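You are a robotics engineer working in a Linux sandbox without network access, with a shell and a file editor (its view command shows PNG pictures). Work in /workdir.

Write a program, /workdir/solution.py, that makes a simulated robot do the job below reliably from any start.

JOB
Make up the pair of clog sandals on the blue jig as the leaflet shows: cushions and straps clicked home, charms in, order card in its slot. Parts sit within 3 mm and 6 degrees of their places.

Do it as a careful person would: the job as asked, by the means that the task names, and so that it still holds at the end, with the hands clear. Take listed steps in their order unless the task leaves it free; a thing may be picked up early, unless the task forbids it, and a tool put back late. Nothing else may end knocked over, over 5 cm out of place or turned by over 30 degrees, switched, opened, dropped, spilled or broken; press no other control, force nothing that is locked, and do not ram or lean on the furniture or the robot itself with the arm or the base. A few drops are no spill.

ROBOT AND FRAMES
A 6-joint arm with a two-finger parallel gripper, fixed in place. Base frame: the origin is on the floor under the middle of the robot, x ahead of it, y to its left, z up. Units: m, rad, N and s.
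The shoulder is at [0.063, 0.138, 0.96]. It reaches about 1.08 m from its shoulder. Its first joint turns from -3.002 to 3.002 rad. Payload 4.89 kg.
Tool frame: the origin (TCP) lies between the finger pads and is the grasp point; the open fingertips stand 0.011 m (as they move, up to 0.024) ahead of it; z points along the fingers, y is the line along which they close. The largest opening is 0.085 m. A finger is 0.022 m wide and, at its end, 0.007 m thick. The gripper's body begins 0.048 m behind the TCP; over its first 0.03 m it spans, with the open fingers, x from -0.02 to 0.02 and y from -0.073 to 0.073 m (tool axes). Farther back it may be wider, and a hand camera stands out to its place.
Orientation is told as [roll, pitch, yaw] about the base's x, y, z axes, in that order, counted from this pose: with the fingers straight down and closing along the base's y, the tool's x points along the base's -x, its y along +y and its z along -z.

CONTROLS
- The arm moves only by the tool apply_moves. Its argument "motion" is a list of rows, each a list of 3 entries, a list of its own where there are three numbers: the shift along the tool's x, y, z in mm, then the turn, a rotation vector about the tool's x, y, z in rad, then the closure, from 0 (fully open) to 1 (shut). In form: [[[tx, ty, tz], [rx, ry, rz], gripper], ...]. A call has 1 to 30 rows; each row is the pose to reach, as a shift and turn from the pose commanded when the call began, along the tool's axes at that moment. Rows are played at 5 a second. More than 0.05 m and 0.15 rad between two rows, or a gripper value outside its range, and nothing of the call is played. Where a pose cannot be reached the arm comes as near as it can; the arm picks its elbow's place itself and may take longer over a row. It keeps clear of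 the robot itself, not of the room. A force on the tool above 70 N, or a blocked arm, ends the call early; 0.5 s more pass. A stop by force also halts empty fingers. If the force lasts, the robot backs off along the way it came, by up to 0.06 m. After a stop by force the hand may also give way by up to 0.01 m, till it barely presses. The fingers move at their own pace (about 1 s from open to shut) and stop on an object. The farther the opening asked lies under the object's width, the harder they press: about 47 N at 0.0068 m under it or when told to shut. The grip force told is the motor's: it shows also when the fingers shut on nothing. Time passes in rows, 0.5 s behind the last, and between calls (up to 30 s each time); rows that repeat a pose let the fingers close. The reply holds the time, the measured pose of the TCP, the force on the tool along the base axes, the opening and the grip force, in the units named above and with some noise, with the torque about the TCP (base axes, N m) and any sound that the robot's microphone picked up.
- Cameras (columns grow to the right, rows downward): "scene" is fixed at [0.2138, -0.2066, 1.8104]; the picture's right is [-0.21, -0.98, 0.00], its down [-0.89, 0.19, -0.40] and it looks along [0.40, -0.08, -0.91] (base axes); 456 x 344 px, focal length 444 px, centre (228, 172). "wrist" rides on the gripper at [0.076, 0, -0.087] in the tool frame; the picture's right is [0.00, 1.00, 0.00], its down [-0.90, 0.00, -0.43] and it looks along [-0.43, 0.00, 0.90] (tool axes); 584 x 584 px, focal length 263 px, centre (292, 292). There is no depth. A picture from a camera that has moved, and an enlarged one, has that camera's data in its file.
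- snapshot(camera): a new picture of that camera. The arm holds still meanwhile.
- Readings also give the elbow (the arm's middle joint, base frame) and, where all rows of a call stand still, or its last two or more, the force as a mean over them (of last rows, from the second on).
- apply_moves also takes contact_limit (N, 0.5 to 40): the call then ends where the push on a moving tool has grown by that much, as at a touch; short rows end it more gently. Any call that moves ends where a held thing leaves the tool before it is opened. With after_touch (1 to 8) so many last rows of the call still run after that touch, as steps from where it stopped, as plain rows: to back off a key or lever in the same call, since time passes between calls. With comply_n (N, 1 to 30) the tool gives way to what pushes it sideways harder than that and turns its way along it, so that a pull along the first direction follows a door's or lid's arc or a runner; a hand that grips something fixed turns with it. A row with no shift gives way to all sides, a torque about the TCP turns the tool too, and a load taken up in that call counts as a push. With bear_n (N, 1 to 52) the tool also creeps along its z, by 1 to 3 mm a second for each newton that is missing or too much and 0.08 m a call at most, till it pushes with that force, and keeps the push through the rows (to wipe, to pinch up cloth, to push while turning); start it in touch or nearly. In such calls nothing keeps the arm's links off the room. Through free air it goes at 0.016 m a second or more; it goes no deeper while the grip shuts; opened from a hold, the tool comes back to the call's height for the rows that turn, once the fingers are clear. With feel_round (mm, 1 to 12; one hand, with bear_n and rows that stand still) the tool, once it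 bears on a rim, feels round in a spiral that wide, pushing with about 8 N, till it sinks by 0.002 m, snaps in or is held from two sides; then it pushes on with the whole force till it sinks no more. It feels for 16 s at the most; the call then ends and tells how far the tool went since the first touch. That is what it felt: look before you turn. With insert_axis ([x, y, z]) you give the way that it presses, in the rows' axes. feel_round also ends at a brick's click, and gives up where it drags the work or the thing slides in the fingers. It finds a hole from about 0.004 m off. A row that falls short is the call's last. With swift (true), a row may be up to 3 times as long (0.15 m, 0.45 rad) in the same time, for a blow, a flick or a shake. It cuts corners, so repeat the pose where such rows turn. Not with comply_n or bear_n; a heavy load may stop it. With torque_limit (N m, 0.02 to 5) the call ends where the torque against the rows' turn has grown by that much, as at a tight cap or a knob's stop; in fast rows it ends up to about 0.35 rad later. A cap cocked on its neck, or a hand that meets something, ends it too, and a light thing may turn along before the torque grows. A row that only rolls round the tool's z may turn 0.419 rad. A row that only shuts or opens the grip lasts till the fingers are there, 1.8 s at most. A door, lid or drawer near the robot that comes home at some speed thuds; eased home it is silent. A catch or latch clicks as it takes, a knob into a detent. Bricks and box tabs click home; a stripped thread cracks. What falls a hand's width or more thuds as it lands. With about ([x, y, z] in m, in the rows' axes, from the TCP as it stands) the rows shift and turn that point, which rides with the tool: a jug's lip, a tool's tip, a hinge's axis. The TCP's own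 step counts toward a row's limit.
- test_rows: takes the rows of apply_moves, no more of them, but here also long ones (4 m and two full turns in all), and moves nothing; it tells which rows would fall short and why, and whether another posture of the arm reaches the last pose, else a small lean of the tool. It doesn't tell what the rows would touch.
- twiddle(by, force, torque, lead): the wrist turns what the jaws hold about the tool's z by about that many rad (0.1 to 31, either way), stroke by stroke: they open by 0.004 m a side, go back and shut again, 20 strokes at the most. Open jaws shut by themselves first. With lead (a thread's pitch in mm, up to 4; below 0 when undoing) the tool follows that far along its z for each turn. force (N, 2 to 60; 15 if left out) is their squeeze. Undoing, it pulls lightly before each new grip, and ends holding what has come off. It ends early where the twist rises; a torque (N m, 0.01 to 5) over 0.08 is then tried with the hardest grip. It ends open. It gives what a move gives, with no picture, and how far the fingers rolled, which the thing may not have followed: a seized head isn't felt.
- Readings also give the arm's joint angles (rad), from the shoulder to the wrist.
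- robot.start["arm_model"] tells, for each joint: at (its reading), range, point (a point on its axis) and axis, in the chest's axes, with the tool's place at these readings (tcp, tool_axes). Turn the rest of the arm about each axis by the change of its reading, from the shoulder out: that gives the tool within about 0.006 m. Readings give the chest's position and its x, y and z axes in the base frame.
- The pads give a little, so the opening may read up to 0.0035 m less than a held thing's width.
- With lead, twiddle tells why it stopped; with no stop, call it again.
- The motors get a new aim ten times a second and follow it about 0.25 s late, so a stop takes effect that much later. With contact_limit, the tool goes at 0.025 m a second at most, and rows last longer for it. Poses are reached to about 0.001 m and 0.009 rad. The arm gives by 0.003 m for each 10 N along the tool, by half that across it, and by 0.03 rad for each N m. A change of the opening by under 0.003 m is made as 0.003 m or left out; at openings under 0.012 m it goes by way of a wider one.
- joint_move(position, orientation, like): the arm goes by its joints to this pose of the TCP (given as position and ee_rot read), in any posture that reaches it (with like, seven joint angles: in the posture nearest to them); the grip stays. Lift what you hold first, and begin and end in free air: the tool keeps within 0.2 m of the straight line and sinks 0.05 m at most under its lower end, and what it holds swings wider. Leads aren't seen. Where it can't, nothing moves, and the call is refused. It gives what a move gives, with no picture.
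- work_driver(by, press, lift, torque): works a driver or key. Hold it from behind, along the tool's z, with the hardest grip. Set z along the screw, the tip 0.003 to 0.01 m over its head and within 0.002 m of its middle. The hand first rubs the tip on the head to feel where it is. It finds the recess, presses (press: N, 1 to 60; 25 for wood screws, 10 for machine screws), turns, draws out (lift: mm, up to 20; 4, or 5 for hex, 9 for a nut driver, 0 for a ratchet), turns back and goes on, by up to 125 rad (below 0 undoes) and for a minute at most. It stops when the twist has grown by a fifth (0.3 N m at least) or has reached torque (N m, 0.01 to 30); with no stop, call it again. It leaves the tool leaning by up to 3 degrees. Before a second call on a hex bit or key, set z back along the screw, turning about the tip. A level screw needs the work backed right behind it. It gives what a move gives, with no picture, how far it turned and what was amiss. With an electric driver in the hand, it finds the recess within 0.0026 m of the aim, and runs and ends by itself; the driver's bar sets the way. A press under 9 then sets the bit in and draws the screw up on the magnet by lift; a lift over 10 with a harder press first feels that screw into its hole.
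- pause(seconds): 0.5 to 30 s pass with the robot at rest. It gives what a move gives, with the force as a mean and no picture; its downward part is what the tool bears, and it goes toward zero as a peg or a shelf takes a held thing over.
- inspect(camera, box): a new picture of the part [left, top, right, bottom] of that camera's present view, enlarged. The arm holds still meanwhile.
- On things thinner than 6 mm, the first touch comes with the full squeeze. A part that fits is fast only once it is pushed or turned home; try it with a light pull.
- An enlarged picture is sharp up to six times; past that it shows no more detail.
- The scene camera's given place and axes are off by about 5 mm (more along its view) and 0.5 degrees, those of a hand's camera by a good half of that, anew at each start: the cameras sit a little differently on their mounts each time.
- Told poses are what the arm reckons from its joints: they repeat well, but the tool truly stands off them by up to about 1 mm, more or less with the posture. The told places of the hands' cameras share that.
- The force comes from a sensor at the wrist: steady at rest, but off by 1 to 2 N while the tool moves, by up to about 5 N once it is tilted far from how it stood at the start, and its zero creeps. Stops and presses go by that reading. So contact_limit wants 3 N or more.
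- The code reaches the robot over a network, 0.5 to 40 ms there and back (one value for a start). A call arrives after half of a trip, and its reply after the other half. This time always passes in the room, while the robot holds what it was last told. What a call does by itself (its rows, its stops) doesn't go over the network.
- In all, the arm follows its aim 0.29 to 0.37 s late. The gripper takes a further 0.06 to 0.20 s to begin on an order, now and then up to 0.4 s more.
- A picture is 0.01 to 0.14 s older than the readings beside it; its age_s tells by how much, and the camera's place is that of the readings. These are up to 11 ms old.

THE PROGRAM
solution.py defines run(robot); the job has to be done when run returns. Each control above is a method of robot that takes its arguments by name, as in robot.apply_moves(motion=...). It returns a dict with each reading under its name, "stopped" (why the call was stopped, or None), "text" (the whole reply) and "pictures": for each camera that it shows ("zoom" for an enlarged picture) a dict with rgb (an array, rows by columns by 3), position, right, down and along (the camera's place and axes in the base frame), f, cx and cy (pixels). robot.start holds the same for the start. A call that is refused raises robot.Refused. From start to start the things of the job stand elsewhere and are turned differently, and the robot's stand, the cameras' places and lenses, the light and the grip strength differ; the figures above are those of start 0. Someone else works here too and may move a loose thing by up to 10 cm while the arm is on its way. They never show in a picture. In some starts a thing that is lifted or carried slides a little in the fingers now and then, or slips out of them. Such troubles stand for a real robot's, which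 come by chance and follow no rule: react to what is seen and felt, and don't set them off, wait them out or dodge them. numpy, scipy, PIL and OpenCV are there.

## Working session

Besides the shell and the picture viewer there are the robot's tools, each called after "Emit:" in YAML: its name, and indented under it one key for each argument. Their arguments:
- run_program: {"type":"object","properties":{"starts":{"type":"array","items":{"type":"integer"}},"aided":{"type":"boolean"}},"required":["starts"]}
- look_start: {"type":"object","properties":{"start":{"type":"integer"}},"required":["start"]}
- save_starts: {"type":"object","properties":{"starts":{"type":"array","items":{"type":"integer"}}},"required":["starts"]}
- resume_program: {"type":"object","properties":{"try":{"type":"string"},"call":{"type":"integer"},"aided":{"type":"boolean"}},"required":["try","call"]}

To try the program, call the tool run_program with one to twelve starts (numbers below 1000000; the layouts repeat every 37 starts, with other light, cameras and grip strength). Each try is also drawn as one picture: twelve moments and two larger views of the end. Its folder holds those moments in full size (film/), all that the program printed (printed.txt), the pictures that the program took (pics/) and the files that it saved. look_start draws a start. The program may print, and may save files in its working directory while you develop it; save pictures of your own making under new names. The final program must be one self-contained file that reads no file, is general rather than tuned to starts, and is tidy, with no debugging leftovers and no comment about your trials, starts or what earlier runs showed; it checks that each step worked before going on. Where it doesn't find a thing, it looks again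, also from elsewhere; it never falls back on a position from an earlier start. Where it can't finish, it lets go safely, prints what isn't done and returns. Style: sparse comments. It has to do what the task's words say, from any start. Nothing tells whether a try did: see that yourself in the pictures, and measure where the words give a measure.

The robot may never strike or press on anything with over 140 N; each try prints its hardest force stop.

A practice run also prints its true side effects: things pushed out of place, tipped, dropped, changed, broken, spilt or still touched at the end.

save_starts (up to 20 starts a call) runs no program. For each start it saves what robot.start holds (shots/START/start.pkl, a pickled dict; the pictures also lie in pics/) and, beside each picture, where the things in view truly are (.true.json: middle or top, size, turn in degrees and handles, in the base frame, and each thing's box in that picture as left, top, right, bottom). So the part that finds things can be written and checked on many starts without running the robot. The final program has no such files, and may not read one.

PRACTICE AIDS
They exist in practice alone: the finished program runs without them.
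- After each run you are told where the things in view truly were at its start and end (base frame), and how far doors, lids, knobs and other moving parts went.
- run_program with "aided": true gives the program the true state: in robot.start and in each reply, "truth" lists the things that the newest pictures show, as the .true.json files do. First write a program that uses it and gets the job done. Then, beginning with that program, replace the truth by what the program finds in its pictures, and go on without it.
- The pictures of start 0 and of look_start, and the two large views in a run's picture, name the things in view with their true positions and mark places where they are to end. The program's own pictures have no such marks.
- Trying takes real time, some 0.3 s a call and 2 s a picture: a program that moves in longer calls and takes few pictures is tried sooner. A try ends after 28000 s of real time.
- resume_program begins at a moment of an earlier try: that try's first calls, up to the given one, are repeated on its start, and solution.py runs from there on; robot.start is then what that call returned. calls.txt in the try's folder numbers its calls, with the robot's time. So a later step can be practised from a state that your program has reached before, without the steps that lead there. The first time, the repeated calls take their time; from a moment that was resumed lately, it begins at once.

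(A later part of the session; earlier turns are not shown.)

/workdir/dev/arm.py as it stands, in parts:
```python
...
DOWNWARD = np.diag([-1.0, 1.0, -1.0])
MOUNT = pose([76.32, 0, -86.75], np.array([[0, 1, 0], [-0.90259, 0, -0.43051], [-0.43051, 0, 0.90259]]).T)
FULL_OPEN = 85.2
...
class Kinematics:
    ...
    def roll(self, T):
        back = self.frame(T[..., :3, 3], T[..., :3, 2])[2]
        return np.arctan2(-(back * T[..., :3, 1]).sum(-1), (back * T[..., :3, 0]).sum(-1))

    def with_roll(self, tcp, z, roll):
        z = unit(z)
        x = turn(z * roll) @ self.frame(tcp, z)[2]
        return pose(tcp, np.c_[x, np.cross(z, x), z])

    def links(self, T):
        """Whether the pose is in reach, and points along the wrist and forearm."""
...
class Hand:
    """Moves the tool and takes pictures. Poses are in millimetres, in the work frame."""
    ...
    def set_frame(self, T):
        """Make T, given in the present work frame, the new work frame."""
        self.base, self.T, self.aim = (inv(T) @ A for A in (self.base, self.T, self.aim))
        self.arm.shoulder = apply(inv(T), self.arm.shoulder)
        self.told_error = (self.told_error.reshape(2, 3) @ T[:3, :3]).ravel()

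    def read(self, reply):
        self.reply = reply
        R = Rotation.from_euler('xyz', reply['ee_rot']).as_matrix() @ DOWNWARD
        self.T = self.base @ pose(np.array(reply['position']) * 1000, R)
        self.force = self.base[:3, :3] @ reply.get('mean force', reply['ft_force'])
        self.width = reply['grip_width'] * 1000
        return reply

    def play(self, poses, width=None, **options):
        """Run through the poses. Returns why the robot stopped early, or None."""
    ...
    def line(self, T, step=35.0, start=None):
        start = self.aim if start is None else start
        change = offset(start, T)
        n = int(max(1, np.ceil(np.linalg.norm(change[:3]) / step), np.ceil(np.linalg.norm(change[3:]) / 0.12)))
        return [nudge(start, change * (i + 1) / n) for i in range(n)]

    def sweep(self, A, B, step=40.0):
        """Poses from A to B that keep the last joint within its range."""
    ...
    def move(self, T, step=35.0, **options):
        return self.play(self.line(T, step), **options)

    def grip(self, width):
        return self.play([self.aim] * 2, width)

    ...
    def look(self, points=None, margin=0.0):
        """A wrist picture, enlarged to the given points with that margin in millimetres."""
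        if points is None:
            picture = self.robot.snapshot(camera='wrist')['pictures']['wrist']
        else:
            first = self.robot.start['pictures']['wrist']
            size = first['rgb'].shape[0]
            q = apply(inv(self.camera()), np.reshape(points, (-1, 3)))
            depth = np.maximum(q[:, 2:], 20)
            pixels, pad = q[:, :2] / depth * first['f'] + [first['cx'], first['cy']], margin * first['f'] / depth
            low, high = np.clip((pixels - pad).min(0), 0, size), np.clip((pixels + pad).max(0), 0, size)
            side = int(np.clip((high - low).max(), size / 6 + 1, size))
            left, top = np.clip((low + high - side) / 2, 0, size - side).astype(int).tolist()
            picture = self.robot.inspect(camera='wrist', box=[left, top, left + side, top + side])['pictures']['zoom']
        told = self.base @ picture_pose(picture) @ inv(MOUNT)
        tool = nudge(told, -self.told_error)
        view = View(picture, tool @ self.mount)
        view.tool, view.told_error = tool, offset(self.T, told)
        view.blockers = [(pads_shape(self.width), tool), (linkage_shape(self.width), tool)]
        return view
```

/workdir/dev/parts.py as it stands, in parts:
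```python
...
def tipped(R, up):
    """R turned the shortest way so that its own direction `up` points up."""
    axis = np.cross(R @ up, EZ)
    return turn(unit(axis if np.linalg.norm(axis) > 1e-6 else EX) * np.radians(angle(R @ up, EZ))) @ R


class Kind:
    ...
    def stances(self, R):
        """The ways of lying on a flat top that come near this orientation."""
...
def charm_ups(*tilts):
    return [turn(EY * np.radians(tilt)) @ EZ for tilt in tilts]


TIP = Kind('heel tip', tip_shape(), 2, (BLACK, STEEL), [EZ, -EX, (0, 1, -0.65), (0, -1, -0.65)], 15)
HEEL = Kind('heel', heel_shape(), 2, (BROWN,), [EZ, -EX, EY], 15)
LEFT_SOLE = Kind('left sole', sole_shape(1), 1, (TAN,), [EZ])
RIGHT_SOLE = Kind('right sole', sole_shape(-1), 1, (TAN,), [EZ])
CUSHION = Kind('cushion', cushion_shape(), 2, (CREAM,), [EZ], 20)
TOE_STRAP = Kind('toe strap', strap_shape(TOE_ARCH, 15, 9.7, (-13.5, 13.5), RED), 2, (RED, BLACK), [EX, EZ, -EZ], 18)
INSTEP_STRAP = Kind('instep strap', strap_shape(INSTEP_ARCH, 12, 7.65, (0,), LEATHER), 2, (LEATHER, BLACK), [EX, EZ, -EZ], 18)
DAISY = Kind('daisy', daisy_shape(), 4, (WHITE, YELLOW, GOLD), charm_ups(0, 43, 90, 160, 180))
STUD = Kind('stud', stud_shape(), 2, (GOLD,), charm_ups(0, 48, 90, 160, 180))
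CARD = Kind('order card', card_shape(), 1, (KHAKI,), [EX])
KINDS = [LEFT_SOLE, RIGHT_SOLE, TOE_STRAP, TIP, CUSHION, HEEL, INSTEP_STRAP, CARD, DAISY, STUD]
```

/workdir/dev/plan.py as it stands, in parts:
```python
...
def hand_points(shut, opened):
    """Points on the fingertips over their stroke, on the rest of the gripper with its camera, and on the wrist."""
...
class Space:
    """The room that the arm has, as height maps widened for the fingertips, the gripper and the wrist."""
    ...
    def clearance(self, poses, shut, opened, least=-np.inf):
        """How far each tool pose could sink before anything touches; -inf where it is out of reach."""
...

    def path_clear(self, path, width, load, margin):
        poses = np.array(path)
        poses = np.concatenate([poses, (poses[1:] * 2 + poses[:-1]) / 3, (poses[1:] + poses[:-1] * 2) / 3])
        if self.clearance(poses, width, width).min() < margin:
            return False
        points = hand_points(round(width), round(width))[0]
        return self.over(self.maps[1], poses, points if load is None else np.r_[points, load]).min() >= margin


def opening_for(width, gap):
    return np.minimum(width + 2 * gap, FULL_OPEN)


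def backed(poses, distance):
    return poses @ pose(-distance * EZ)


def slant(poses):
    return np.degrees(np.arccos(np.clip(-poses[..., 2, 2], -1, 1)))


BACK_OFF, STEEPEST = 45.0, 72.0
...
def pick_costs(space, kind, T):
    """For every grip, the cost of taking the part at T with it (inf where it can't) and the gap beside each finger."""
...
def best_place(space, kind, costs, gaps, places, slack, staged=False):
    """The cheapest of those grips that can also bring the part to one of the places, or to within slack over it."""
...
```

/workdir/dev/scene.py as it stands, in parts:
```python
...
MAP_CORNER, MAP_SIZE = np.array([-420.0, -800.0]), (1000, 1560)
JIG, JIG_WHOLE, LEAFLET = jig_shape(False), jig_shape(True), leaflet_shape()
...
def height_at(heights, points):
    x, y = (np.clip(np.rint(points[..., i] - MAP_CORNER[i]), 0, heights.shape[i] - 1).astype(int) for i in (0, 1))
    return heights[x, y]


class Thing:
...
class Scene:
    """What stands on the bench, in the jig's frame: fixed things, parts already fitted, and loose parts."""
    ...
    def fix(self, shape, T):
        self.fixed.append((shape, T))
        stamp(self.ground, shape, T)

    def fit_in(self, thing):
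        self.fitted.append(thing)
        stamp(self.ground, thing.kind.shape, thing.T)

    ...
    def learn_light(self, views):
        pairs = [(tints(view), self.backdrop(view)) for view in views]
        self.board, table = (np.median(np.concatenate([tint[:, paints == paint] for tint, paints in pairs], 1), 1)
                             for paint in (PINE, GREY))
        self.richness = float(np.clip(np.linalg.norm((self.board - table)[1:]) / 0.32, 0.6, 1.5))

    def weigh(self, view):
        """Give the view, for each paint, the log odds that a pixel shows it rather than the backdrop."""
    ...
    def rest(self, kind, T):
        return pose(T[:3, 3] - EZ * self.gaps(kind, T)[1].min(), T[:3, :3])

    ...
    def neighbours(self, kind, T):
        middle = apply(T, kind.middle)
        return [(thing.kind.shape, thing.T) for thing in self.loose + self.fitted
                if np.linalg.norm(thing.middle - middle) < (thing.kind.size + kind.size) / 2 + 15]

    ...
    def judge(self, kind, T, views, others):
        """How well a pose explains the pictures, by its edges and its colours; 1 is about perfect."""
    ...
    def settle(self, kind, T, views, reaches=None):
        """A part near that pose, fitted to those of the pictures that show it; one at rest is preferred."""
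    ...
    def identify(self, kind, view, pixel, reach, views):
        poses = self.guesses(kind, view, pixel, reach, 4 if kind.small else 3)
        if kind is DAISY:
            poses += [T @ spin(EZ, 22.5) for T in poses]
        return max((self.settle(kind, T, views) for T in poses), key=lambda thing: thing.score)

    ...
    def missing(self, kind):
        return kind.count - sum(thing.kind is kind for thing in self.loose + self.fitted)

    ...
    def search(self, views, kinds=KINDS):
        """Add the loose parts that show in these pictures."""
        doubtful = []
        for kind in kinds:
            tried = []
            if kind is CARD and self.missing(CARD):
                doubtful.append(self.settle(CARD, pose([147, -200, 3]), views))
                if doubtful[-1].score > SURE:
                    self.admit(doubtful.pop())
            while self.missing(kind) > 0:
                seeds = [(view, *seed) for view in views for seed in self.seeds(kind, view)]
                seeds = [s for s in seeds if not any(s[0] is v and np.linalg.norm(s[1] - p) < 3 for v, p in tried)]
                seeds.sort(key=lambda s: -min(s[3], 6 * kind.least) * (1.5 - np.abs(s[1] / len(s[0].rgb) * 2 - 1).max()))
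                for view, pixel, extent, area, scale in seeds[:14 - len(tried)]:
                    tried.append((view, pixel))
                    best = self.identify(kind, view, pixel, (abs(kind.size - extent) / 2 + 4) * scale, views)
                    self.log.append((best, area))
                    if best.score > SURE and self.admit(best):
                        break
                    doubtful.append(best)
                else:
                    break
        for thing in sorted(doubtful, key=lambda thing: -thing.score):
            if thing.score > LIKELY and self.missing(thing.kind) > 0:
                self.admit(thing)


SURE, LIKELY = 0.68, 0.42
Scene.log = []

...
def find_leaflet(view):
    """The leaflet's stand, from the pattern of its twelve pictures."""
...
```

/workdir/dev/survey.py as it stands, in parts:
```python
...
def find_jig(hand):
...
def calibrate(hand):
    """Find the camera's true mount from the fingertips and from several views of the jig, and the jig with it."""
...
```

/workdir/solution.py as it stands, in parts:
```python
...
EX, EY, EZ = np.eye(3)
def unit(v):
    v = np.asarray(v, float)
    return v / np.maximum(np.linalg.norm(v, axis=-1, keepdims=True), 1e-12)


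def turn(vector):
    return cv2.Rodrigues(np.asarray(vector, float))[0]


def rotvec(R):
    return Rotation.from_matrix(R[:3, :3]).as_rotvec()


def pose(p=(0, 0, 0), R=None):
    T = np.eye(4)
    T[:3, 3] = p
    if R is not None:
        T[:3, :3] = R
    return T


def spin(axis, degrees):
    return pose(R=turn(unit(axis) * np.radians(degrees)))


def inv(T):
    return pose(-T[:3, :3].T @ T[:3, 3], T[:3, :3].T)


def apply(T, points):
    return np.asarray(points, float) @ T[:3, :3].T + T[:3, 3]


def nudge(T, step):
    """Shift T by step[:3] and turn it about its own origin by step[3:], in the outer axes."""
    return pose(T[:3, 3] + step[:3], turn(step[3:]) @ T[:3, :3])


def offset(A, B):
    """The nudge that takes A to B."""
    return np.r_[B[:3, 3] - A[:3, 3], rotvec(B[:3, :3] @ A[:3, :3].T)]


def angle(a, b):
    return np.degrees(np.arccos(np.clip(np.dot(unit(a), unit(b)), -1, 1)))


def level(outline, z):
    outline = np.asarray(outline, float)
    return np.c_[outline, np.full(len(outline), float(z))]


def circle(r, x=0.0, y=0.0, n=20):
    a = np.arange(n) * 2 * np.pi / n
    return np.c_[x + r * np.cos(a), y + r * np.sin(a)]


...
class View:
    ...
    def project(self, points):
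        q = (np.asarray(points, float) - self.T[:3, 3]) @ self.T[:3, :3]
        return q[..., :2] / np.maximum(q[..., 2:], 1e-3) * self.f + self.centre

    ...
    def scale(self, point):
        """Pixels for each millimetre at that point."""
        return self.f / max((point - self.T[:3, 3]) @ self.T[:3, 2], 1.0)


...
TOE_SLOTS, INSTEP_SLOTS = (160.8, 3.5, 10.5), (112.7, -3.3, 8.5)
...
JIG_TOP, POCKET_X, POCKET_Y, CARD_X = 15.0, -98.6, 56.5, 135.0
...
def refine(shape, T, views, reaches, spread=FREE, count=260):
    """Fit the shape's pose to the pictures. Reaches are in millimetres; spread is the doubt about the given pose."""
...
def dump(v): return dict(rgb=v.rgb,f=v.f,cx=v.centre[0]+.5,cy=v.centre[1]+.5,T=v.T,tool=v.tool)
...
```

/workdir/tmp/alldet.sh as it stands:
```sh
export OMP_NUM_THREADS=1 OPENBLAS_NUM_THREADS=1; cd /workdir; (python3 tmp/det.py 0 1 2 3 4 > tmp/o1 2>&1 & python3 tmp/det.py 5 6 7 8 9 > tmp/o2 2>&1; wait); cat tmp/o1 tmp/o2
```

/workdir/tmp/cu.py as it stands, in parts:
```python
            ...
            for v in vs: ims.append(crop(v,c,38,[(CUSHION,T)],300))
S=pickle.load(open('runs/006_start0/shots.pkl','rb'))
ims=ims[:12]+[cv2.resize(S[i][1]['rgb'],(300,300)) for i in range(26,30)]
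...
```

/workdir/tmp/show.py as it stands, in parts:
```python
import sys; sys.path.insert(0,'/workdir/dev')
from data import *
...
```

```bash
cd /workdir
cat > dev/build.py <<'E'
import sys,re,os
os.chdir('/workdir/dev')
final='--final' in sys.argv; extra=[a for a in sys.argv[1:] if a!='--final']
mods=[m for m in['geom','models','parts','vision','scene','arm','plan','survey','job'] if os.path.exists(m+'.py')]
head=open('head.py').read() if os.path.exists('head.py') else ''
body=[]
for f in [m+'.py' for m in mods]+([] if final else ['dbg.py'])+extra:
    s=open(f).read()
    s=re.sub(r'^from (geom|models|parts|scene|vision|arm|plan|survey|job) import \*\n','',s,flags=re.M)
    if head and f[:-3] in mods: s=re.sub(r'^(import|from) .*\n','',s,flags=re.M)
    if final: s=re.sub(r'^.*#dbg\n','',s,flags=re.M)
    body.append(s.strip('\n'))
open('/workdir/solution.py','w').write(head+'\n\n\n'.join(body)+'\n')
compile(open('/workdir/solution.py').read(),'solution.py','exec')
print(sum(1 for _ in open('/workdir/solution.py')),'lines')
E
cat > dev/dbg.py <<'E'
import pickle, time, sys
LOG = open('log.txt', 'w')
STATE = {'n': 0, 'calls': 0, 't0': time.process_time()}


def fmt(x):
    if isinstance(x, np.ndarray):
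        if x.shape == (4, 4):
            return fmt(x[:3, 3]) + 'r' + fmt(np.degrees(rotvec(x)))
        return '[' + ' '.join('%.1f' % v for v in x.ravel()) + ']'
    return '%.2f' % x if isinstance(x, (float, np.floating)) else str(x)


def log(*a):
    print('c%d' % STATE['calls'], *map(fmt, a), file=LOG, flush=True)


def keep(name, views, things):
    STATE['n'] += 1
    data = [dict(jpg=cv2.imencode('.jpg', v.rgb, [1, 96])[1], f=v.f, cx=v.centre[0] + .5, cy=v.centre[1] + .5, T=v.T, tool=v.tool, width=v.width) for v in views]
    SHOTS.append((STATE['n'], name, data, [(t.kind.name, t.T, t.score) for t in things]))
    log('   shot', STATE['n'], name, *['%s %.2f' % (t.kind.name, t.score) for t in things[:2]])


SHOTS = []


class Spy:
    def __init__(self, robot):
        self.robot = robot

    def __getattr__(self, name):
        f = getattr(self.robot, name)
        if name in ('start', 'Refused'):
            return f

        def call(**k):
            STATE['calls'] += 1
            r = f(**k)
            print('c%d' % STATE['calls'], name, {a: b for a, b in k.items() if a != 'motion'}, len(k.get('motion', [])), r['text'].replace('\n', ' | ')[:900], file=TEXT, flush=True)
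            return r
        return call


TEXT = open('text.txt', 'w')
plain_run = run


def run(robot):
    try:
        plain_run(Spy(robot))
    finally:
        job = STATE.get('job')
        log('cpu', time.process_time() - STATE['t0'])
        extra = job and dict(base=job.hand.base, mount=job.hand.mount, shoulder=job.hand.arm.shoulder, board=job.scene.board, richness=job.scene.richness, leaflet=job.scene.fixed[-1][1])
        pickle.dump((extra, SHOTS), open('shots.pkl', 'wb'))
E
python3 - <<'E'
s=open('/workdir/dev/arm.py').read()
s=s.replace("view.tool, view.told_error = tool, offset(self.T, told)","view.tool, view.told_error = tool, offset(self.T, told)\n        view.width = self.width  #dbg")
open('/workdir/dev/arm.py','w').write(s)
s=open('/workdir/dev/scene.py').read()
s=s.replace("                    self.log.append((best, area))\n","                    self.log.append((best, area))  #dbg\n").replace("Scene.log = []","Scene.log = []  #dbg")
s=s.replace('''        return [(thing.kind.shape, thing.T) for thing in self.loose + self.fitted
                if np''','''        return [(thing.kind.shape, thing.T) for thing in self.loose + self.fitted if thing.T is not T
                and np''')
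open('/workdir/dev/scene.py','w').write(s)
s=open('/workdir/dev/plan.py').read()
s=s.replace('''    def path_clear(self, path, width, load, margin):
        poses = np.array(path)
        poses = np.concatenate([poses, (poses[1:] * 2 + poses[:-1]) / 3, (poses[1:] + poses[:-1] * 2) / 3])
        if self.clearance(poses, width, width).min() < margin:
            return False
        points = hand_points(round(width), round(width))[0]
        return self.over(self.maps[1], poses, points if load is None else np.r_[points, load]).min() >= margin
''','''    def path_clear(self, path, widths, load, margin):
        poses = np.array(path)
        poses = np.concatenate([poses, (poses[1:] * 2 + poses[:-1]) / 3, (poses[1:] + poses[:-1] * 2) / 3])
        if self.clearance(poses, *widths).min() < margin:
            return False
        points = hand_points(*map(round, widths))[0]
        return self.over(self.maps[1], poses, points if load is None else np.r_[points, load]).min() >= margin
''')
open('/workdir/dev/plan.py','w').write(s)
E
cat > dev/job.py <<'E'
from survey import *

CHARM_TURNS = range(0, 360, 45)
HOME = pose([0, 0, 260], DOWNWARD)


class Trouble(Exception):
    """A try at a step went wrong; the step can be begun again."""


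class Step:
    """One part to fit: its seat on an earlier step's part (or the jig), and how it goes in."""

    def __init__(self, name, kind, base, seat, entry, slack, turns=(0,), press=None):
        self.name, self.kind, self.base, self.seat = name, kind, base, pose(seat)
        self.entry, self.slack, self.turns, self.press = entry, slack, turns, press
        self.thing = None

    def place(self):
        return (self.base.thing.T if self.base else np.eye(4)) @ self.seat

    def places(self):
        return [self.place() @ spin(EZ, a) for a in self.turns]


def leaflet_steps():
    rounds = []
    for side, word, sole_kind in ((1, 'left', LEFT_SOLE), (-1, 'right', RIGHT_SOLE)):
        tip = Step(f'{word} heel tip', TIP, None, (POCKET_X, side * POCKET_Y, JIG_TOP), 4, 2)
        heel = Step(f'{word} heel', HEEL, tip, (0, 0, 8), 37, 6)
        sole = Step(f'{word} sole', sole_kind, tip, (0, 0, 0), 21, 0)
        cushion = Step(f'{word} cushion', CUSHION, tip, (0, 0, 40), 5, 1.5, (0, 180), 9)
        toe = Step(f'{word} toe strap', TOE_STRAP, sole, (TOE_SLOTS[0], -side * TOE_SLOTS[1], 13), 9, 4, (0, 180), 39.4)
        instep = Step(f'{word} instep strap', INSTEP_STRAP, sole, (INSTEP_SLOTS[0], -side * INSTEP_SLOTS[1], 13), 9, 4, (0, 180), 49.4)
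        daisies = [Step(f'{word} daisy', DAISY, toe, (0, y, 31.4), 8, 4, CHARM_TURNS, 19.5) for y in (13.5, -13.5)]
        stud = Step(f'{word} stud', STUD, instep, (0, 0, 41.4), 8, 4, CHARM_TURNS, 21.1)
        rounds.append([[tip], [heel], [sole], [cushion], [toe], [instep], daisies, [stud]])
    return [step for left, right in zip(*rounds) for step in left + right] + [Step('order card', CARD, None, (CARD_X, 0, 18), 11, 6)]


class Job:
    def __init__(self, robot):
        self.hand, self.scene = Hand(robot), Scene()
        self.space = None
        STATE['job'] = self  #dbg

    def map_room(self, without=None):
        self.space = Space(self.scene, self.hand.arm, [thing for thing in self.scene.loose if thing is not without])

    def raised(self, T, height):
        T = pose(np.r_[T[:2, 3], max(T[2, 3], height)], T[:3, :3])
        inward = unit((self.hand.arm.shoulder - T[:3, 3]) * [1, 1, 0])
        for _ in range(15):
            if self.hand.arm.links(T)[0]:
                break
            T = pose(8 * inward) @ T
        return T

    def route(self, A, B, widths, load):
        hand = self.hand
        for height in range(0, 421, 20):
            up, over = self.raised(A, height), self.raised(B, height)
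            middle = hand.sweep(up, over)
            if self.space.path_clear([up] + middle, widths, load, 8):
                rise = hand.line(up, start=A) if np.linalg.norm(offset(A, up)) > 1 else []
                fall = hand.line(B, start=over) if np.linalg.norm(offset(B, over)) > 1 else []
                return rise + middle + fall
        return None

    def travel(self, T, width=None, load=None):
        """Go to T through free air, as low as is safe."""
        hand = self.hand
        widths = (hand.width, hand.width if width is None else width)
        path = self.route(hand.aim, T, widths, load)
        if path is None:
            home = hand.arm.with_roll(HOME[:3, 3], -EZ, hand.arm.roll(hand.aim) / 2 + hand.arm.roll(T) / 2)
            legs = self.route(hand.aim, home, widths, load), self.route(home, T, widths, load)
            if None in legs:
                raise Trouble('no way there')
            path = legs[0] + legs[1]
        stopped = hand.play(path + [T], width)
        if stopped:
            raise Trouble(stopped)

    def gaze(self, point, radius, distance, slants, earlier=(), must=None, hidden_by=None):
        """A picture of that spot from a free place, as far round as may be from the earlier ones."""
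        hand, poses, sights = self.hand, [], []
        for off in np.radians(slants):
            for around in np.radians(np.arange(0, 360, 30) if off else [0]):
                axis = turn(EZ * around) @ EY
                sight = turn(axis * off) @ -EZ
                for share in (0.35, 0.7, 1.0) if off else (0,):
                    for yaw in np.radians(np.arange(0, 360, 30)):
                        R = turn(axis * off * share) @ turn(EZ * yaw) @ DOWNWARD
                        poses.append(pose(point - distance * sight - R @ hand.mount[:3, 3], R))
                        sights.append((*sight, off))
        poses, sights = np.array(poses), np.array(sights)
        cameras = poses @ hand.mount
        q = np.einsum('ni,nij->nj', sights[:, :3], cameras[:, :3, :3])
        across, down = np.degrees(np.arctan2(q[:, 0], q[:, 2])), np.degrees(np.arctan2(q[:, 1], q[:, 2]))
        half = np.degrees(np.arctan((must or radius) / distance))
        cost = np.abs(down + 17) / 40 + np.abs(across) / 40 + np.abs(sights[:, 3] - np.radians(slants[0])) * 5
        cost += 0.5 * np.maximum(np.maximum(down + half - 8, half - down - 47), np.maximum(np.abs(across) + half - 47, 0))
        cost += np.abs(hand.arm.roll(poses) - hand.arm.roll(hand.aim)) / 3 + np.linalg.norm(poses[:, :3, 3] - hand.aim[:3, 3], axis=1) / 600
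        for view in earlier:
            apart = np.degrees(np.arccos(np.clip(sights[:, :3] @ unit(point - view.T[:3, 3]), -1, 1)))
            cost += np.maximum(65 - apart, 0) / 12
        if hidden_by is not None:
            rays = point - sights[:, None, :3] * np.arange(3, 120, 3)[:, None]
            cost += 3 * (rays[..., 2] < height_at(hidden_by, rays)).any(1)
        cost[self.space.clearance(poses, 0, FULL_OPEN, 20) <= 20] = np.inf
        if np.isinf(cost.min()):
            raise Trouble('no place to look from')
        self.travel(poses[cost.argmin()], FULL_OPEN)
        return self.scene.weigh(hand.look(point + np.r_[level(circle(radius, n=8), 0), [EZ * min(radius, 45)]], 3))

    def prepare(self):
        hand, scene = self.hand, self.scene
        jig = find_jig(hand)
        hand.set_frame(jig)
        jig, misfit = calibrate(hand)
        hand.set_frame(jig)
        log('jig', inv(hand.base), misfit, 'mount', inv(MOUNT) @ hand.mount)  #dbg
        views = []
        for T in (pose([76, 0, 290], DOWNWARD), pose([0, 0, 300], turn(-EY * 0.8) @ DOWNWARD)):
            hand.play(hand.sweep(hand.aim, T) + [T])
            views.append(hand.look())
        scene.fix(LEAFLET, find_leaflet(views[1]))
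        scene.learn_light(views[:1])
        self.map_room()
        self.survey((1, -1))

    def survey(self, sides):
        scene, views = self.scene, []
        for side in sides:
            for x, y in ((-90, 240), (-90, 410), (120, 410), (120, 240))[::side]:
                views.append(self.gaze(np.array([x, side * y, 0.0]), 200, 390, (0, 10, 20, 30, 40), must=150))
        scene.search(views)
        keep('survey', views, scene.loose)  #dbg
        log('missing', [(k.name, scene.missing(k)) for k in KINDS if scene.missing(k)])  #dbg
        self.map_room()

    def examine(self, thing):
        """Look closely at a part and what lies round it. Returns the part as it lies now, or None."""
        scene, kind, views = self.scene, thing.kind, []
        self.map_room(thing)
        hidden_by = self.space.heights
        self.map_room()
        distance, slants = (330, (20, 30, 40)) if kind.large else (165, (45, 35, 25)) if kind.small else (195, (33, 43, 23))
        for _ in range(3 if kind.small else 2):
            views.append(self.gaze(thing.middle, kind.size / 2 + (15 if kind.large else 28), distance, slants, views, kind.size / 2, hidden_by))
        scene.loose.remove(thing)
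        found = scene.settle(kind, thing.T, views)
        if kind.small or found.score < SURE:
            for view in views[:2]:
                other = scene.identify(kind, view, view.project(thing.middle), 8 * view.scale(thing.middle), views)
                found = max(found, other, key=lambda t: t.score)
        keep('examine', views, [found])  #dbg
        log('examined', kind.name, found.T, 'tilt', angle(found.T[:3, 2], EZ), 'moved', found.middle - thing.middle)  #dbg
        if found.score < LIKELY:
            scene.search(views)
            return None
        scene.loose.append(found)
        return found

    def stages(self, kind, T):
        """Free places on the board, with the part turned as it might be set down there."""
        spots = []
        free = cv2.distanceTransform(np.uint8(np.abs(self.space.heights) < 0.5), cv2.DIST_L2, 3)
        near_top = cv2.distanceTransform(np.uint8(self.space.heights < 0.5), cv2.DIST_L2, 3)
        room = np.minimum(np.minimum(near_top, 75), free + 75 - kind.size / 2 - 8) * (free > kind.size / 2 + 5)
        x, y = np.indices(room.shape) + MAP_CORNER[:, None, None]
        score = room - 0.03 * np.hypot(x - self.hand.arm.shoulder[0], y - self.hand.arm.shoulder[1])
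        score[room <= 0] = -np.inf
        for _ in range(3):
            i = np.unravel_index(score.argmax(), score.shape)
            if np.isfinite(score[i]):
                spots.append(np.array([x[i], y[i], 0]))
                score[np.hypot(x - x[i], y - y[i]) < 90] = -np.inf
        tilt = angle(T[:3, 2], EZ)
        if kind.small:
            ups = charm_ups(*[a for a in (45, 65, 82) if a < tilt - 20 or a == 45]) + ([T[2, :3]] if tilt > 60 else [])
            ups = np.array(ups) @ turn(EZ * np.arctan2(T[2, 1], T[2, 0])).T if tilt < 170 else np.array(ups)
        else:
            ups = [EZ] + [R[2] for R in kind.stances(T[:3, :3]) if R[2, 2] < 0.9]
        for up in ups:
            places = []
            for spot in spots:
                for yaw in range(0, 360, 30):
                    R = turn(EZ * np.radians(yaw)) @ tipped(np.eye(3), up)
                    places.append(self.scene.rest(kind, pose(spot - R @ kind.middle, R)))
            yield places

    def plan(self, step, thing):
        self.map_room(thing)
        kind = thing.kind
        costs, gaps = pick_costs(self.space, kind, thing.T)
        plan = best_place(self.space, kind, costs, gaps, step.places(), step.slack)
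        if plan is None and np.isfinite(costs).any():
            for places in self.stages(kind, thing.T):
                plan = best_place(self.space, kind, costs, gaps, places, 1.0, True)
                if plan:
                    break
        if plan:
            log('plan', 'staged' if plan.staged else 'direct', 'cost', plan.cost, 'w', plan.width, 'gap', plan.gap, 'short', plan.short, 'slants', slant(thing.T @ plan.grip), slant(plan.place @ plan.grip), 'G', plan.grip, 'place', plan.place)  #dbg
        return plan

    def steady(self, T):
        """Bring the tool truly to T; the joints move in small jumps."""
        hand = self.hand
        for _ in range(4):
            miss = offset(hand.T, T)
            if np.linalg.norm(miss[:2]) < 0.3 and abs(miss[2]) < 0.6:
                break
            hand.play([nudge(hand.aim, miss * [0.8, 0.8, 0.8, 0, 0, 0])] * 2)
        log('   steady', offset(hand.T, T)[:3], offset(hand.T, T)[3:] * 57.3)  #dbg

    def pick(self, thing, plan):
        hand, scene, kind = self.hand, self.scene, thing.kind
        opened = opening_for(plan.width, plan.gap)
        self.map_room()
        self.travel(backed(thing.T @ plan.grip, BACK_OFF), opened)
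        view = scene.weigh(hand.look(thing.points(), 8))
        others = scene.neighbours(kind, thing.T)
        T = refine(kind.shape, thing.T, [view], (2.5, 1.5, 1), np.array([0.8, 0.8, 0.3, 0.01, 0.01, 0.03]), others=others).T
        score = scene.judge(kind, T, [view], others)
        keep('hover', [view], [Thing(kind, T, score)])  #dbg
        log('hover change', offset(thing.T, T)[:3], offset(thing.T, T)[3:] * 57.3)  #dbg
        if score < 0.3:
            raise Trouble('the part has moved')
        thing.T = T
        grasp = T @ plan.grip
        hand.move(backed(grasp, 22), 15)
        stopped = hand.play(hand.line(grasp, 5) + [grasp], contact_limit=6)
        if stopped:
            hand.move(backed(hand.aim, BACK_OFF))
            raise Trouble('the fingers met something: ' + stopped)
        self.steady(grasp)
        hand.grip(max(plan.width - 9, 0))
        hand.rest()
        log('gripped', hand.width, 'of', plan.width, 'force', hand.reply['grasp_force'], hand.force)  #dbg
        if not -5 < hand.width - plan.width < 2.5 or hand.reply['grasp_force'] < 5:
            hand.grip(opened)
            hand.move(backed(hand.aim, BACK_OFF))
            raise Trouble('the fingers did not find the part')
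        held = inv(hand.T) @ T
        held[1, 3] = inv(plan.grip)[1, 3]
        scene.loose.remove(thing)
        self.map_room()
        stopped = hand.move(pose(25 * EZ) @ hand.aim, 8)
        if stopped:
            raise Trouble(stopped)
        return held

    def in_hand(self, kind, held, view):
        """The part's pose in the tool's frame, from a picture."""
        T = view.tool @ held
        R = view.tool[:3, :3]
        fit = refine(kind.shape, T, [view], (3, 2, 1.2, 0.8, 0.5), np.array([1, 1, 1, 0.04, 0.04, 0.04]), 400)
        found = inv(view.tool) @ fit.T
        log('in hand change', offset(held, found)[:3], offset(held, found)[3:] * 57.3, fit.score)  #dbg
        keep('in hand', [view], [Thing(kind, fit.T, fit.score)])  #dbg
        return found

    def refit(self, thing, views, spread=(1, 1, 0.2, 0.003, 0.003, 0.03), hiding=()):
        others = self.scene.neighbours(thing.kind, thing.T) + list(hiding)
        fit = refine(thing.kind.shape, thing.T, views, (2.5, 1.5, 1, 0.6), np.array(spread), 500, others)
        log('refit', thing.kind.name, offset(thing.T, fit.T)[:3], offset(thing.T, fit.T)[3:] * 57.3, fit.score, '->', fit.T)  #dbg
        thing.T, thing.score = fit.T, fit.score
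        keep('refit', views, [thing])  #dbg

    def heard(self):
        text = self.hand.reply['text']
        return 'click' in text

    def insert(self, step, plan, held):
        hand, scene, kind = self.hand, self.scene, step.kind
        turned = inv(step.place()) @ plan.place
        load = apply(held, kind.dust)
        above = pose((step.entry + 22) * EZ) @ plan.place @ inv(held)
        self.travel(above, load=load)
        views = [hand.look(apply(hand.T @ held, kind.shape.vertices), 4)]
        held = self.in_hand(kind, held, scene.weigh(views[0]))
        if step.base:
            base = step.base.thing
            view = hand.look(base.points(), 4)
            self.refit(base, [view], hiding=[(kind.shape, view.tool @ held)])
        place = step.place() @ turned
        seated = place @ inv(held)
        near = pose((step.entry + 3) * EZ) @ seated
        hand.play(hand.line(near, 8) + [near])
        self.steady(near)
        zero = hand.force
        down = pose((step.entry + 4.5 - plan.short) * -EZ) @ hand.aim
        stopped = hand.move(down, 2, contact_limit=6)
        log('descent', stopped, 'left', offset(seated, hand.T)[:3], 'force', hand.force - zero, 'click', self.heard())  #dbg
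        if step.press:
            for i in range(8):
                if self.heard():
                    break
                stopped = hand.move(pose(-2 * EZ) @ hand.aim, 1)
                log('  push', stopped, 'left', offset(seated, hand.T)[:3], 'force', hand.force - zero, 'click', self.heard())  #dbg
                if (hand.force - zero)[2] > 48:
                    break
            hand.move(pose(EZ * max(0, (hand.force - zero)[2] * 0.28)) @ hand.aim, 2)
        hand.grip(opening_for(plan.width, 3))
        hand.move(pose(40 * EZ) @ hand.aim, 12)
        step.thing = Thing(kind, place)
        view = hand.look(step.thing.points(), 8)
        self.refit(step.thing, [view], (1, 1, 1, 0.01, 0.01, 0.03))
        scene.fit_in(step.thing)
        self.map_room()

    def set_down(self, kind, plan, held):
        hand = self.hand
        self.travel(pose(25 * EZ) @ plan.place @ inv(held), load=apply(held, kind.dust))
        held = self.in_hand(kind, held, self.scene.weigh(hand.look(apply(hand.T @ held, kind.shape.vertices), 4)))
        down = plan.place @ inv(held)
        hand.move(pose(6 * EZ) @ down, 8)
        stopped = hand.move(pose(-EZ) @ down, 2, contact_limit=3)
        log('set down', stopped, offset(down, hand.T)[:3])  #dbg
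        hand.grip(opening_for(plan.width, 3))
        hand.move(backed(hand.aim, BACK_OFF), 10)
        self.scene.loose.append(Thing(kind, plan.place))
        self.map_room()

    def do(self, step):
        for attempt in range(5):
            log('==', step.name, attempt)  #dbg
            try:
                things = [thing for thing in self.scene.loose if thing.kind is step.kind]
                if not things:
                    self.survey((1, -1))
                    continue
                thing = self.examine(min(things, key=lambda t: np.linalg.norm(t.middle - step.place()[:3, 3])))
                plan = thing and self.plan(step, thing)
                if not plan:
                    continue
                held = self.pick(thing, plan)
                if plan.staged:
                    self.set_down(step.kind, plan, held)
                    continue
                self.insert(step, plan, held)
                return True
            except Trouble as trouble:
                log('TROUBLE', trouble)  #dbg
        return False


def run(robot):
    job = Job(robot)
    job.prepare()
    for step in leaflet_steps():
        if not job.do(step):
            print('Not done:', step.name)
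            break
    job.travel(HOME)
E
python3 dev/build.py
```

```text
1714 lines
```

Emit:
run_program:
  starts: [3]
  aided: true

```text
start 3: the program ran to its end; ended at 951 s after 649 calls; force stops 0; side effects: none; picture: runs/011_start3/film.png
truly, at the start (base frame, m): pinned heel tip middle [0.773, 0.024, 0.771], turned 58.0 degrees; clog heel middle [0.854, -0.091, 0.757], turned 174.0 degrees; left clog sole middle [0.757, -0.127, 0.769], turned -45.0 degrees; daisy charm middle [0.855, -0.279, 0.759], turned 130.0 degrees; pinned heel tip middle [0.288, -0.583, 0.769], turned -83.0 degrees; clog heel middle [0.392, -0.477, 0.757], turned -45.0 degrees; right clog sole middle [0.473, -0.41, 0.769], turned -45.0 degrees; daisy charm middle [0.404, -0.577, 0.759], turned -154.0 degrees; daisy charm middle [0.322, -0.508, 0.759], turned 159.0 degrees; stud charm middle [0.456, -0.65, 0.759], turned -21.0 degrees; order card middle [0.598, -0.534, 0.774], turned -135.0 degrees; heel cushion middle [0.851, 0.056, 0.753], turned -39.0 degrees; heel cushion middle [0.257, -0.453, 0.753], turned -79.0 degrees; toe strap middle [0.979, -0.229, 0.758], turned -45.0 degrees; toe strap middle [0.313, -0.411, 0.764], turned -161.0 degrees; instep strap middle [1.008, -0.095, 0.774], turned -47.0 degrees
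truly, at the end (base frame, m): pinned heel tip middle [0.608, -0.182, 0.785], turned -45.0 degrees; clog heel middle [0.608, -0.182, 0.779], turned -45.0 degrees; left clog sole middle [0.671, -0.244, 0.783], turned -45.0 degrees; daisy charm middle [0.73, -0.288, 0.817], turned 135.0 degrees; daisy charm middle [0.637, -0.381, 0.817], turned -90.0 degrees; stud charm middle [0.691, -0.259, 0.827], turned 130.0 degrees; clog heel middle [0.529, -0.261, 0.779], turned -45.0 degrees; right clog sole middle [0.592, -0.324, 0.783], turned -44.0 degrees; daisy charm middle [0.711, -0.308, 0.817], turned -134.0 degrees; daisy charm middle [0.656, -0.363, 0.817], turned -59.0 degrees; stud charm middle [0.607, -0.344, 0.827], turned 10.0 degrees; order card middle [0.756, -0.409, 0.756], turned -135.0 degrees; heel cushion middle [0.608, -0.182, 0.808], turned -45.0 degrees; heel cushion middle [0.529, -0.262, 0.809], turned -45.0 degrees; toe strap middle [0.72, -0.297, 0.795], turned -45.0 degrees; toe strap middle [0.646, -0.372, 0.795], turned -45.0 degrees
```

```bash
cd /workdir/runs/011_start3; ls; grep -v shot log.txt | cut -c1-220 | head -90
```

```text
calls.txt
film
film.png
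log.txt
pics
printed.txt
shots.pkl
solution.py
text.txt
c15 jig [636.7 -290.3 748.7]r[-0.0 -0.0 -45.0] 0.19 mount [-1.7 1.6 -4.8]r[0.3 0.0 -0.1]
c35 missing []
c35 == left heel tip 0
c39 examined heel tip [-124.8 319.0 1.2]r[-0.3 0.2 102.6] tilt 0.34 moved [-0.2 -0.2 1.1]
c39 plan direct cost 0.07 w 30.00 gap 6.00 short 0.00 slants 0.34 0.00 G [0.0 0.0 39.2]r[127.3 127.3 -0.0] place [-98.6 56.5 15.0]r[0.0 0.0 0.0]
c41 hover change [-0.1 0.1 -0.2] [-0.1 0.0 0.1]
c43    steady [-0.2 -0.2 -0.1] [0.0 -0.1 -0.1]
c45 gripped 30.00 of 30.00 force 30.50 [-0.0 0.4 0.4]
c48 in hand change [-0.3 -0.0 1.1] [-0.1 0.4 0.0] 0.87
c53    steady [0.6 1.0 0.2] [-0.2 0.1 -0.1]
c54 descent None left [-0.2 -0.8 -1.1] force [-0.3 0.3 0.7] click False
c57 refit heel tip [0.1 -0.0 0.3] [-0.0 -0.2 -0.1] 0.87 -> [-98.5 56.5 15.3]r[-0.0 -0.2 -0.1]
c57 == right heel tip 0
c61 examined heel tip [-39.8 -449.9 -0.9]r[10.1 3.8 -38.8] tilt 10.59 moved [-0.2 0.1 0.9]
c61 plan direct cost 0.16 w 30.00 gap 6.00 short 0.00 slants 10.59 0.00 G [0.0 0.0 39.2]r[127.3 127.3 -0.0] place [-98.6 -56.5 15.0]r[0.0 0.0 0.0]
c63 hover change [0.2 0.2 -0.1] [0.1 0.0 0.0]
c69    steady [0.2 -0.3 -0.6] [-0.1 -0.2 0.0]
c71 gripped 30.00 of 30.00 force 30.60 [0.2 -0.3 0.6]
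c74 in hand change [-0.6 0.0 0.8] [-0.1 0.5 -0.1] 0.87
c79    steady [0.1 -0.4 0.7] [-0.3 0.1 -0.3]
c80 descent None left [0.1 -0.1 -1.1] force [0.1 -0.6 2.9] click False
c83 refit heel tip [-0.1 0.7 0.0] [0.1 -0.1 -0.1] 0.89 -> [-98.7 -55.8 15.0]r[0.1 -0.1 -0.1]
c83 == left heel 0
c87 examined heel [13.0 295.2 0.2]r[0.0 -0.0 -141.3] tilt 0.02 moved [-0.4 0.0 0.1]
c87 plan direct cost 0.48 w 54.80 gap 6.00 short 0.00 slants 7.48 7.71 G [12.9 0.0 23.7]r[0.0 172.5 0.0] place [-98.5 56.5 23.3]r[-0.0 -0.2 -0.1]
c89 hover change [-0.3 0.0 0.1] [0.0 -0.0 -0.1]
c92    steady [-0.1 0.2 -0.2] [-0.3 0.0 -0.2]
c94 gripped 56.10 of 54.80 force 31.60 [0.0 0.7 1.0]
c97 in hand change [0.4 0.2 -0.0] [0.0 0.3 0.1] 0.93
c98 refit heel tip [-0.1 -0.2 -0.0] [0.0 -0.0 0.3] 0.78 -> [-98.6 56.3 15.3]r[-0.0 -0.2 0.2]
c103    steady [-0.2 0.2 0.0] [-0.2 0.0 -0.1]
c104 descent None left [0.0 0.3 -0.9] force [0.5 -0.5 0.4] click False
c107 refit heel [0.3 0.4 -1.0] [0.0 0.3 0.0] 0.94 -> [-98.3 56.7 22.3]r[-0.0 0.1 0.2]
c107 == right heel 0
c111 examined heel [-40.1 -305.4 0.7]r[-0.5 -0.0 0.2] tilt 0.46 moved [0.3 0.1 0.5]
c111 plan direct cost 0.36 w 54.80 gap 6.00 short 0.00 slants 0.46 0.14 G [15.0 0.0 22.4]r[0.0 180.0 0.0] place [-98.7 -55.9 23.0]r[0.1 -0.1 -0.1]
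c113 hover change [-0.0 0.0 -0.2] [0.0 0.2 -0.2]
c119    steady [-0.5 -0.1 -0.5] [-0.1 0.2 -0.1]
c121 gripped 56.10 of 54.80 force 32.00 [0.3 -0.2 1.0]
c124 in hand change [0.1 0.2 -0.1] [-0.1 0.4 0.3] 0.92
c125 refit heel tip [0.0 -0.0 -0.0] [0.0 0.0 0.3] 0.83 -> [-98.7 -55.9 15.0]r[0.1 -0.1 0.2]
c130    steady [0.6 -0.2 -0.3] [0.0 -0.2 0.3]
c131 descent None left [-0.3 0.2 -0.7] force [0.1 0.1 2.1] click False
c134 refit heel [-0.1 0.5 -0.6] [-0.1 0.3 -0.1] 0.94 -> [-98.8 -55.4 22.4]r[-0.0 0.2 0.1]
c134 == left sole 0
c138 examined left sole [-118.2 200.4 0.0]r[0.0 -0.1 0.3] tilt 0.13 moved [-0.0 0.1 0.1]
c138 plan direct cost 0.01 w 56.50 gap 6.00 short 0.00 slants 0.13 0.21 G [66.0 4.5 33.5]r[-5.4 179.9 0.0] place [-98.6 56.3 15.3]r[-0.0 -0.2 0.2]
c140 hover change [-0.1 -0.0 -0.0] [0.1 0.0 -0.0]
c146    steady [0.1 -1.0 -0.2] [-0.0 -0.1 0.1]
c148 gripped 58.50 of 56.50 force 38.20 [0.1 -0.1 0.8]
c151 in hand change [0.0 1.1 -0.8] [0.0 0.3 0.5] 0.81
c152 refit heel tip [0.0 0.0 0.0] [0.0 0.0 0.0] 0.00 -> [-98.6 56.3 15.3]r[-0.0 -0.2 0.2]
c157    steady [-0.4 0.3 0.4] [-0.2 -0.1 -0.2]
c158 descent None left [-0.6 0.3 -0.9] force [-0.8 -0.7 3.9] click False
c161 refit left sole [-0.6 -0.7 -0.3] [0.3 0.3 0.6] 0.82 -> [-99.2 55.6 15.0]r[0.2 0.1 0.8]
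c161 == right sole 0
c165 examined right sole [-118.2 -200.3 0.1]r[-0.1 -0.2 -0.4] tilt 0.24 moved [0.1 -0.1 0.2]
c165 plan direct cost 0.01 w 56.50 gap 6.00 short 0.00 slants 0.24 0.14 G [66.0 -4.5 32.0]r[5.4 179.9 -0.0] place [-98.7 -55.9 15.0]r[0.1 -0.1 0.2]
c167 hover change [0.2 0.3 0.0] [-0.2 0.1 0.0]
c173    steady [0.4 -0.0 -0.0] [-0.2 0.0 0.0]
c175 gripped 58.50 of 56.50 force 39.40 [0.1 0.1 0.9]
c178 in hand change [0.1 -0.7 -0.4] [-0.1 0.1 -0.1] 0.72
c179 refit heel tip [0.0 0.0 0.0] [0.0 0.0 0.0] 0.00 -> [-98.7 -55.9 15.0]r[0.1 -0.1 0.2]
c184    steady [-0.7 -0.4 0.2] [-0.0 -0.2 0.1]
c185 descent stopped in row 13: the force on the tool changed by as much as was asked; the commanded pose now lies on the row's line, as far along as the tool got left [0.5 0.1 -0.7] force [-0.1 0.1 1.9] click False
c188 refit right sole [0.4 0.2 -0.1] [-0.3 0.1 -0.1] 0.77 -> [-98.3 -55.7 14.9]r[-0.2 0.0 0.1]
c188 == left cushion 0
c192 examined cushion [-92.4 396.6 0.1]r[-0.0 0.0 7.0] tilt 0.04 moved [0.3 0.2 0.1]
c192 plan direct cost 0.59 w 41.80 gap 6.00 short 0.00 slants 0.04 0.21 G [-0.0 0.0 24.6]r[0.0 180.0 0.0] place [-98.7 56.3 55.3]r[-0.0 -0.2 0.2]
c194 hover change [0.0 -0.3 0.0] [0.0 -0.0 -0.4]
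c198    steady [0.1 0.2 0.0] [-0.1 -0.0 0.1]
c200 gripped 38.40 of 41.80 force 19.00 [-0.1 -0.0 3.3]
c203 in hand change [-0.0 -0.2 -0.5] [0.8 0.8 0.3] 0.44
c204 refit heel tip [0.1 -0.5 0.0] [0.0 -0.0 0.2] 0.89 -> [-98.5 55.8 15.3]r[-0.0 -0.2 0.4]
c209    steady [0.5 -0.1 -0.5] [-0.1 -0.4 0.0]
c210 descent stopped in row 5: the force on the tool changed by as much as was asked; the commanded pose now lies on the row's line, as far along as the tool got left [0.4 0.1 0.8] force [0.1 -0.1 0.9] click False
c211   push None left [0.0 -0.2 0.7] force [1.2 0.6 4.6] click False
c212   push None left [0.5 -0.1 0.3] force [-0.5 0.1 9.1] click False
c213   push None left [0.4 -0.3 0.3] force [-0.1 0.8 11.9] click False
c214   push None left [0.8 -0.1 0.1] force [-0.4 0.7 16.1] click False
c215   push None left [0.6 0.2 -1.1] force [-0.8 0.3 19.8] click False
c216   push None left [0.6 0.2 -2.5] force [-0.8 -1.8 20.7] click False
c217   push None left [0.5 0.1 -2.7] force [-2.5 0.4 25.8] click False
c218   push None left [0.8 0.1 -2.9] force [-3.0 0.2 28.6] click False
c222 refit cushion [0.8 0.3 -0.9] [-0.0 -0.0 -0.0] 0.69 -> [-97.8 56.1 54.4]r[-0.1 -0.3 0.3]
c222 == right cushion 0
c226 examined cushion [-153.8 -384.1 0.0]r[-0.0 -0.0 -34.8] tilt 0.03 moved [-0.5 0.3 -0.5]
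c226 plan direct cost 0.62 w 41.80 gap 6.00 short 0.00 slants 0.03 0.14 G [-0.0 0.0 24.6]r[0.0 180.0 0.0] place [-98.8 -55.9 55.0]r[0.1 -0.1 0.2]
c228 hover change [1.1 -0.4 0.0] [0.0 0.0 0.4]
c234    steady [0.2 0.5 -0.4] [-0.0 0.2 -0.0]
```

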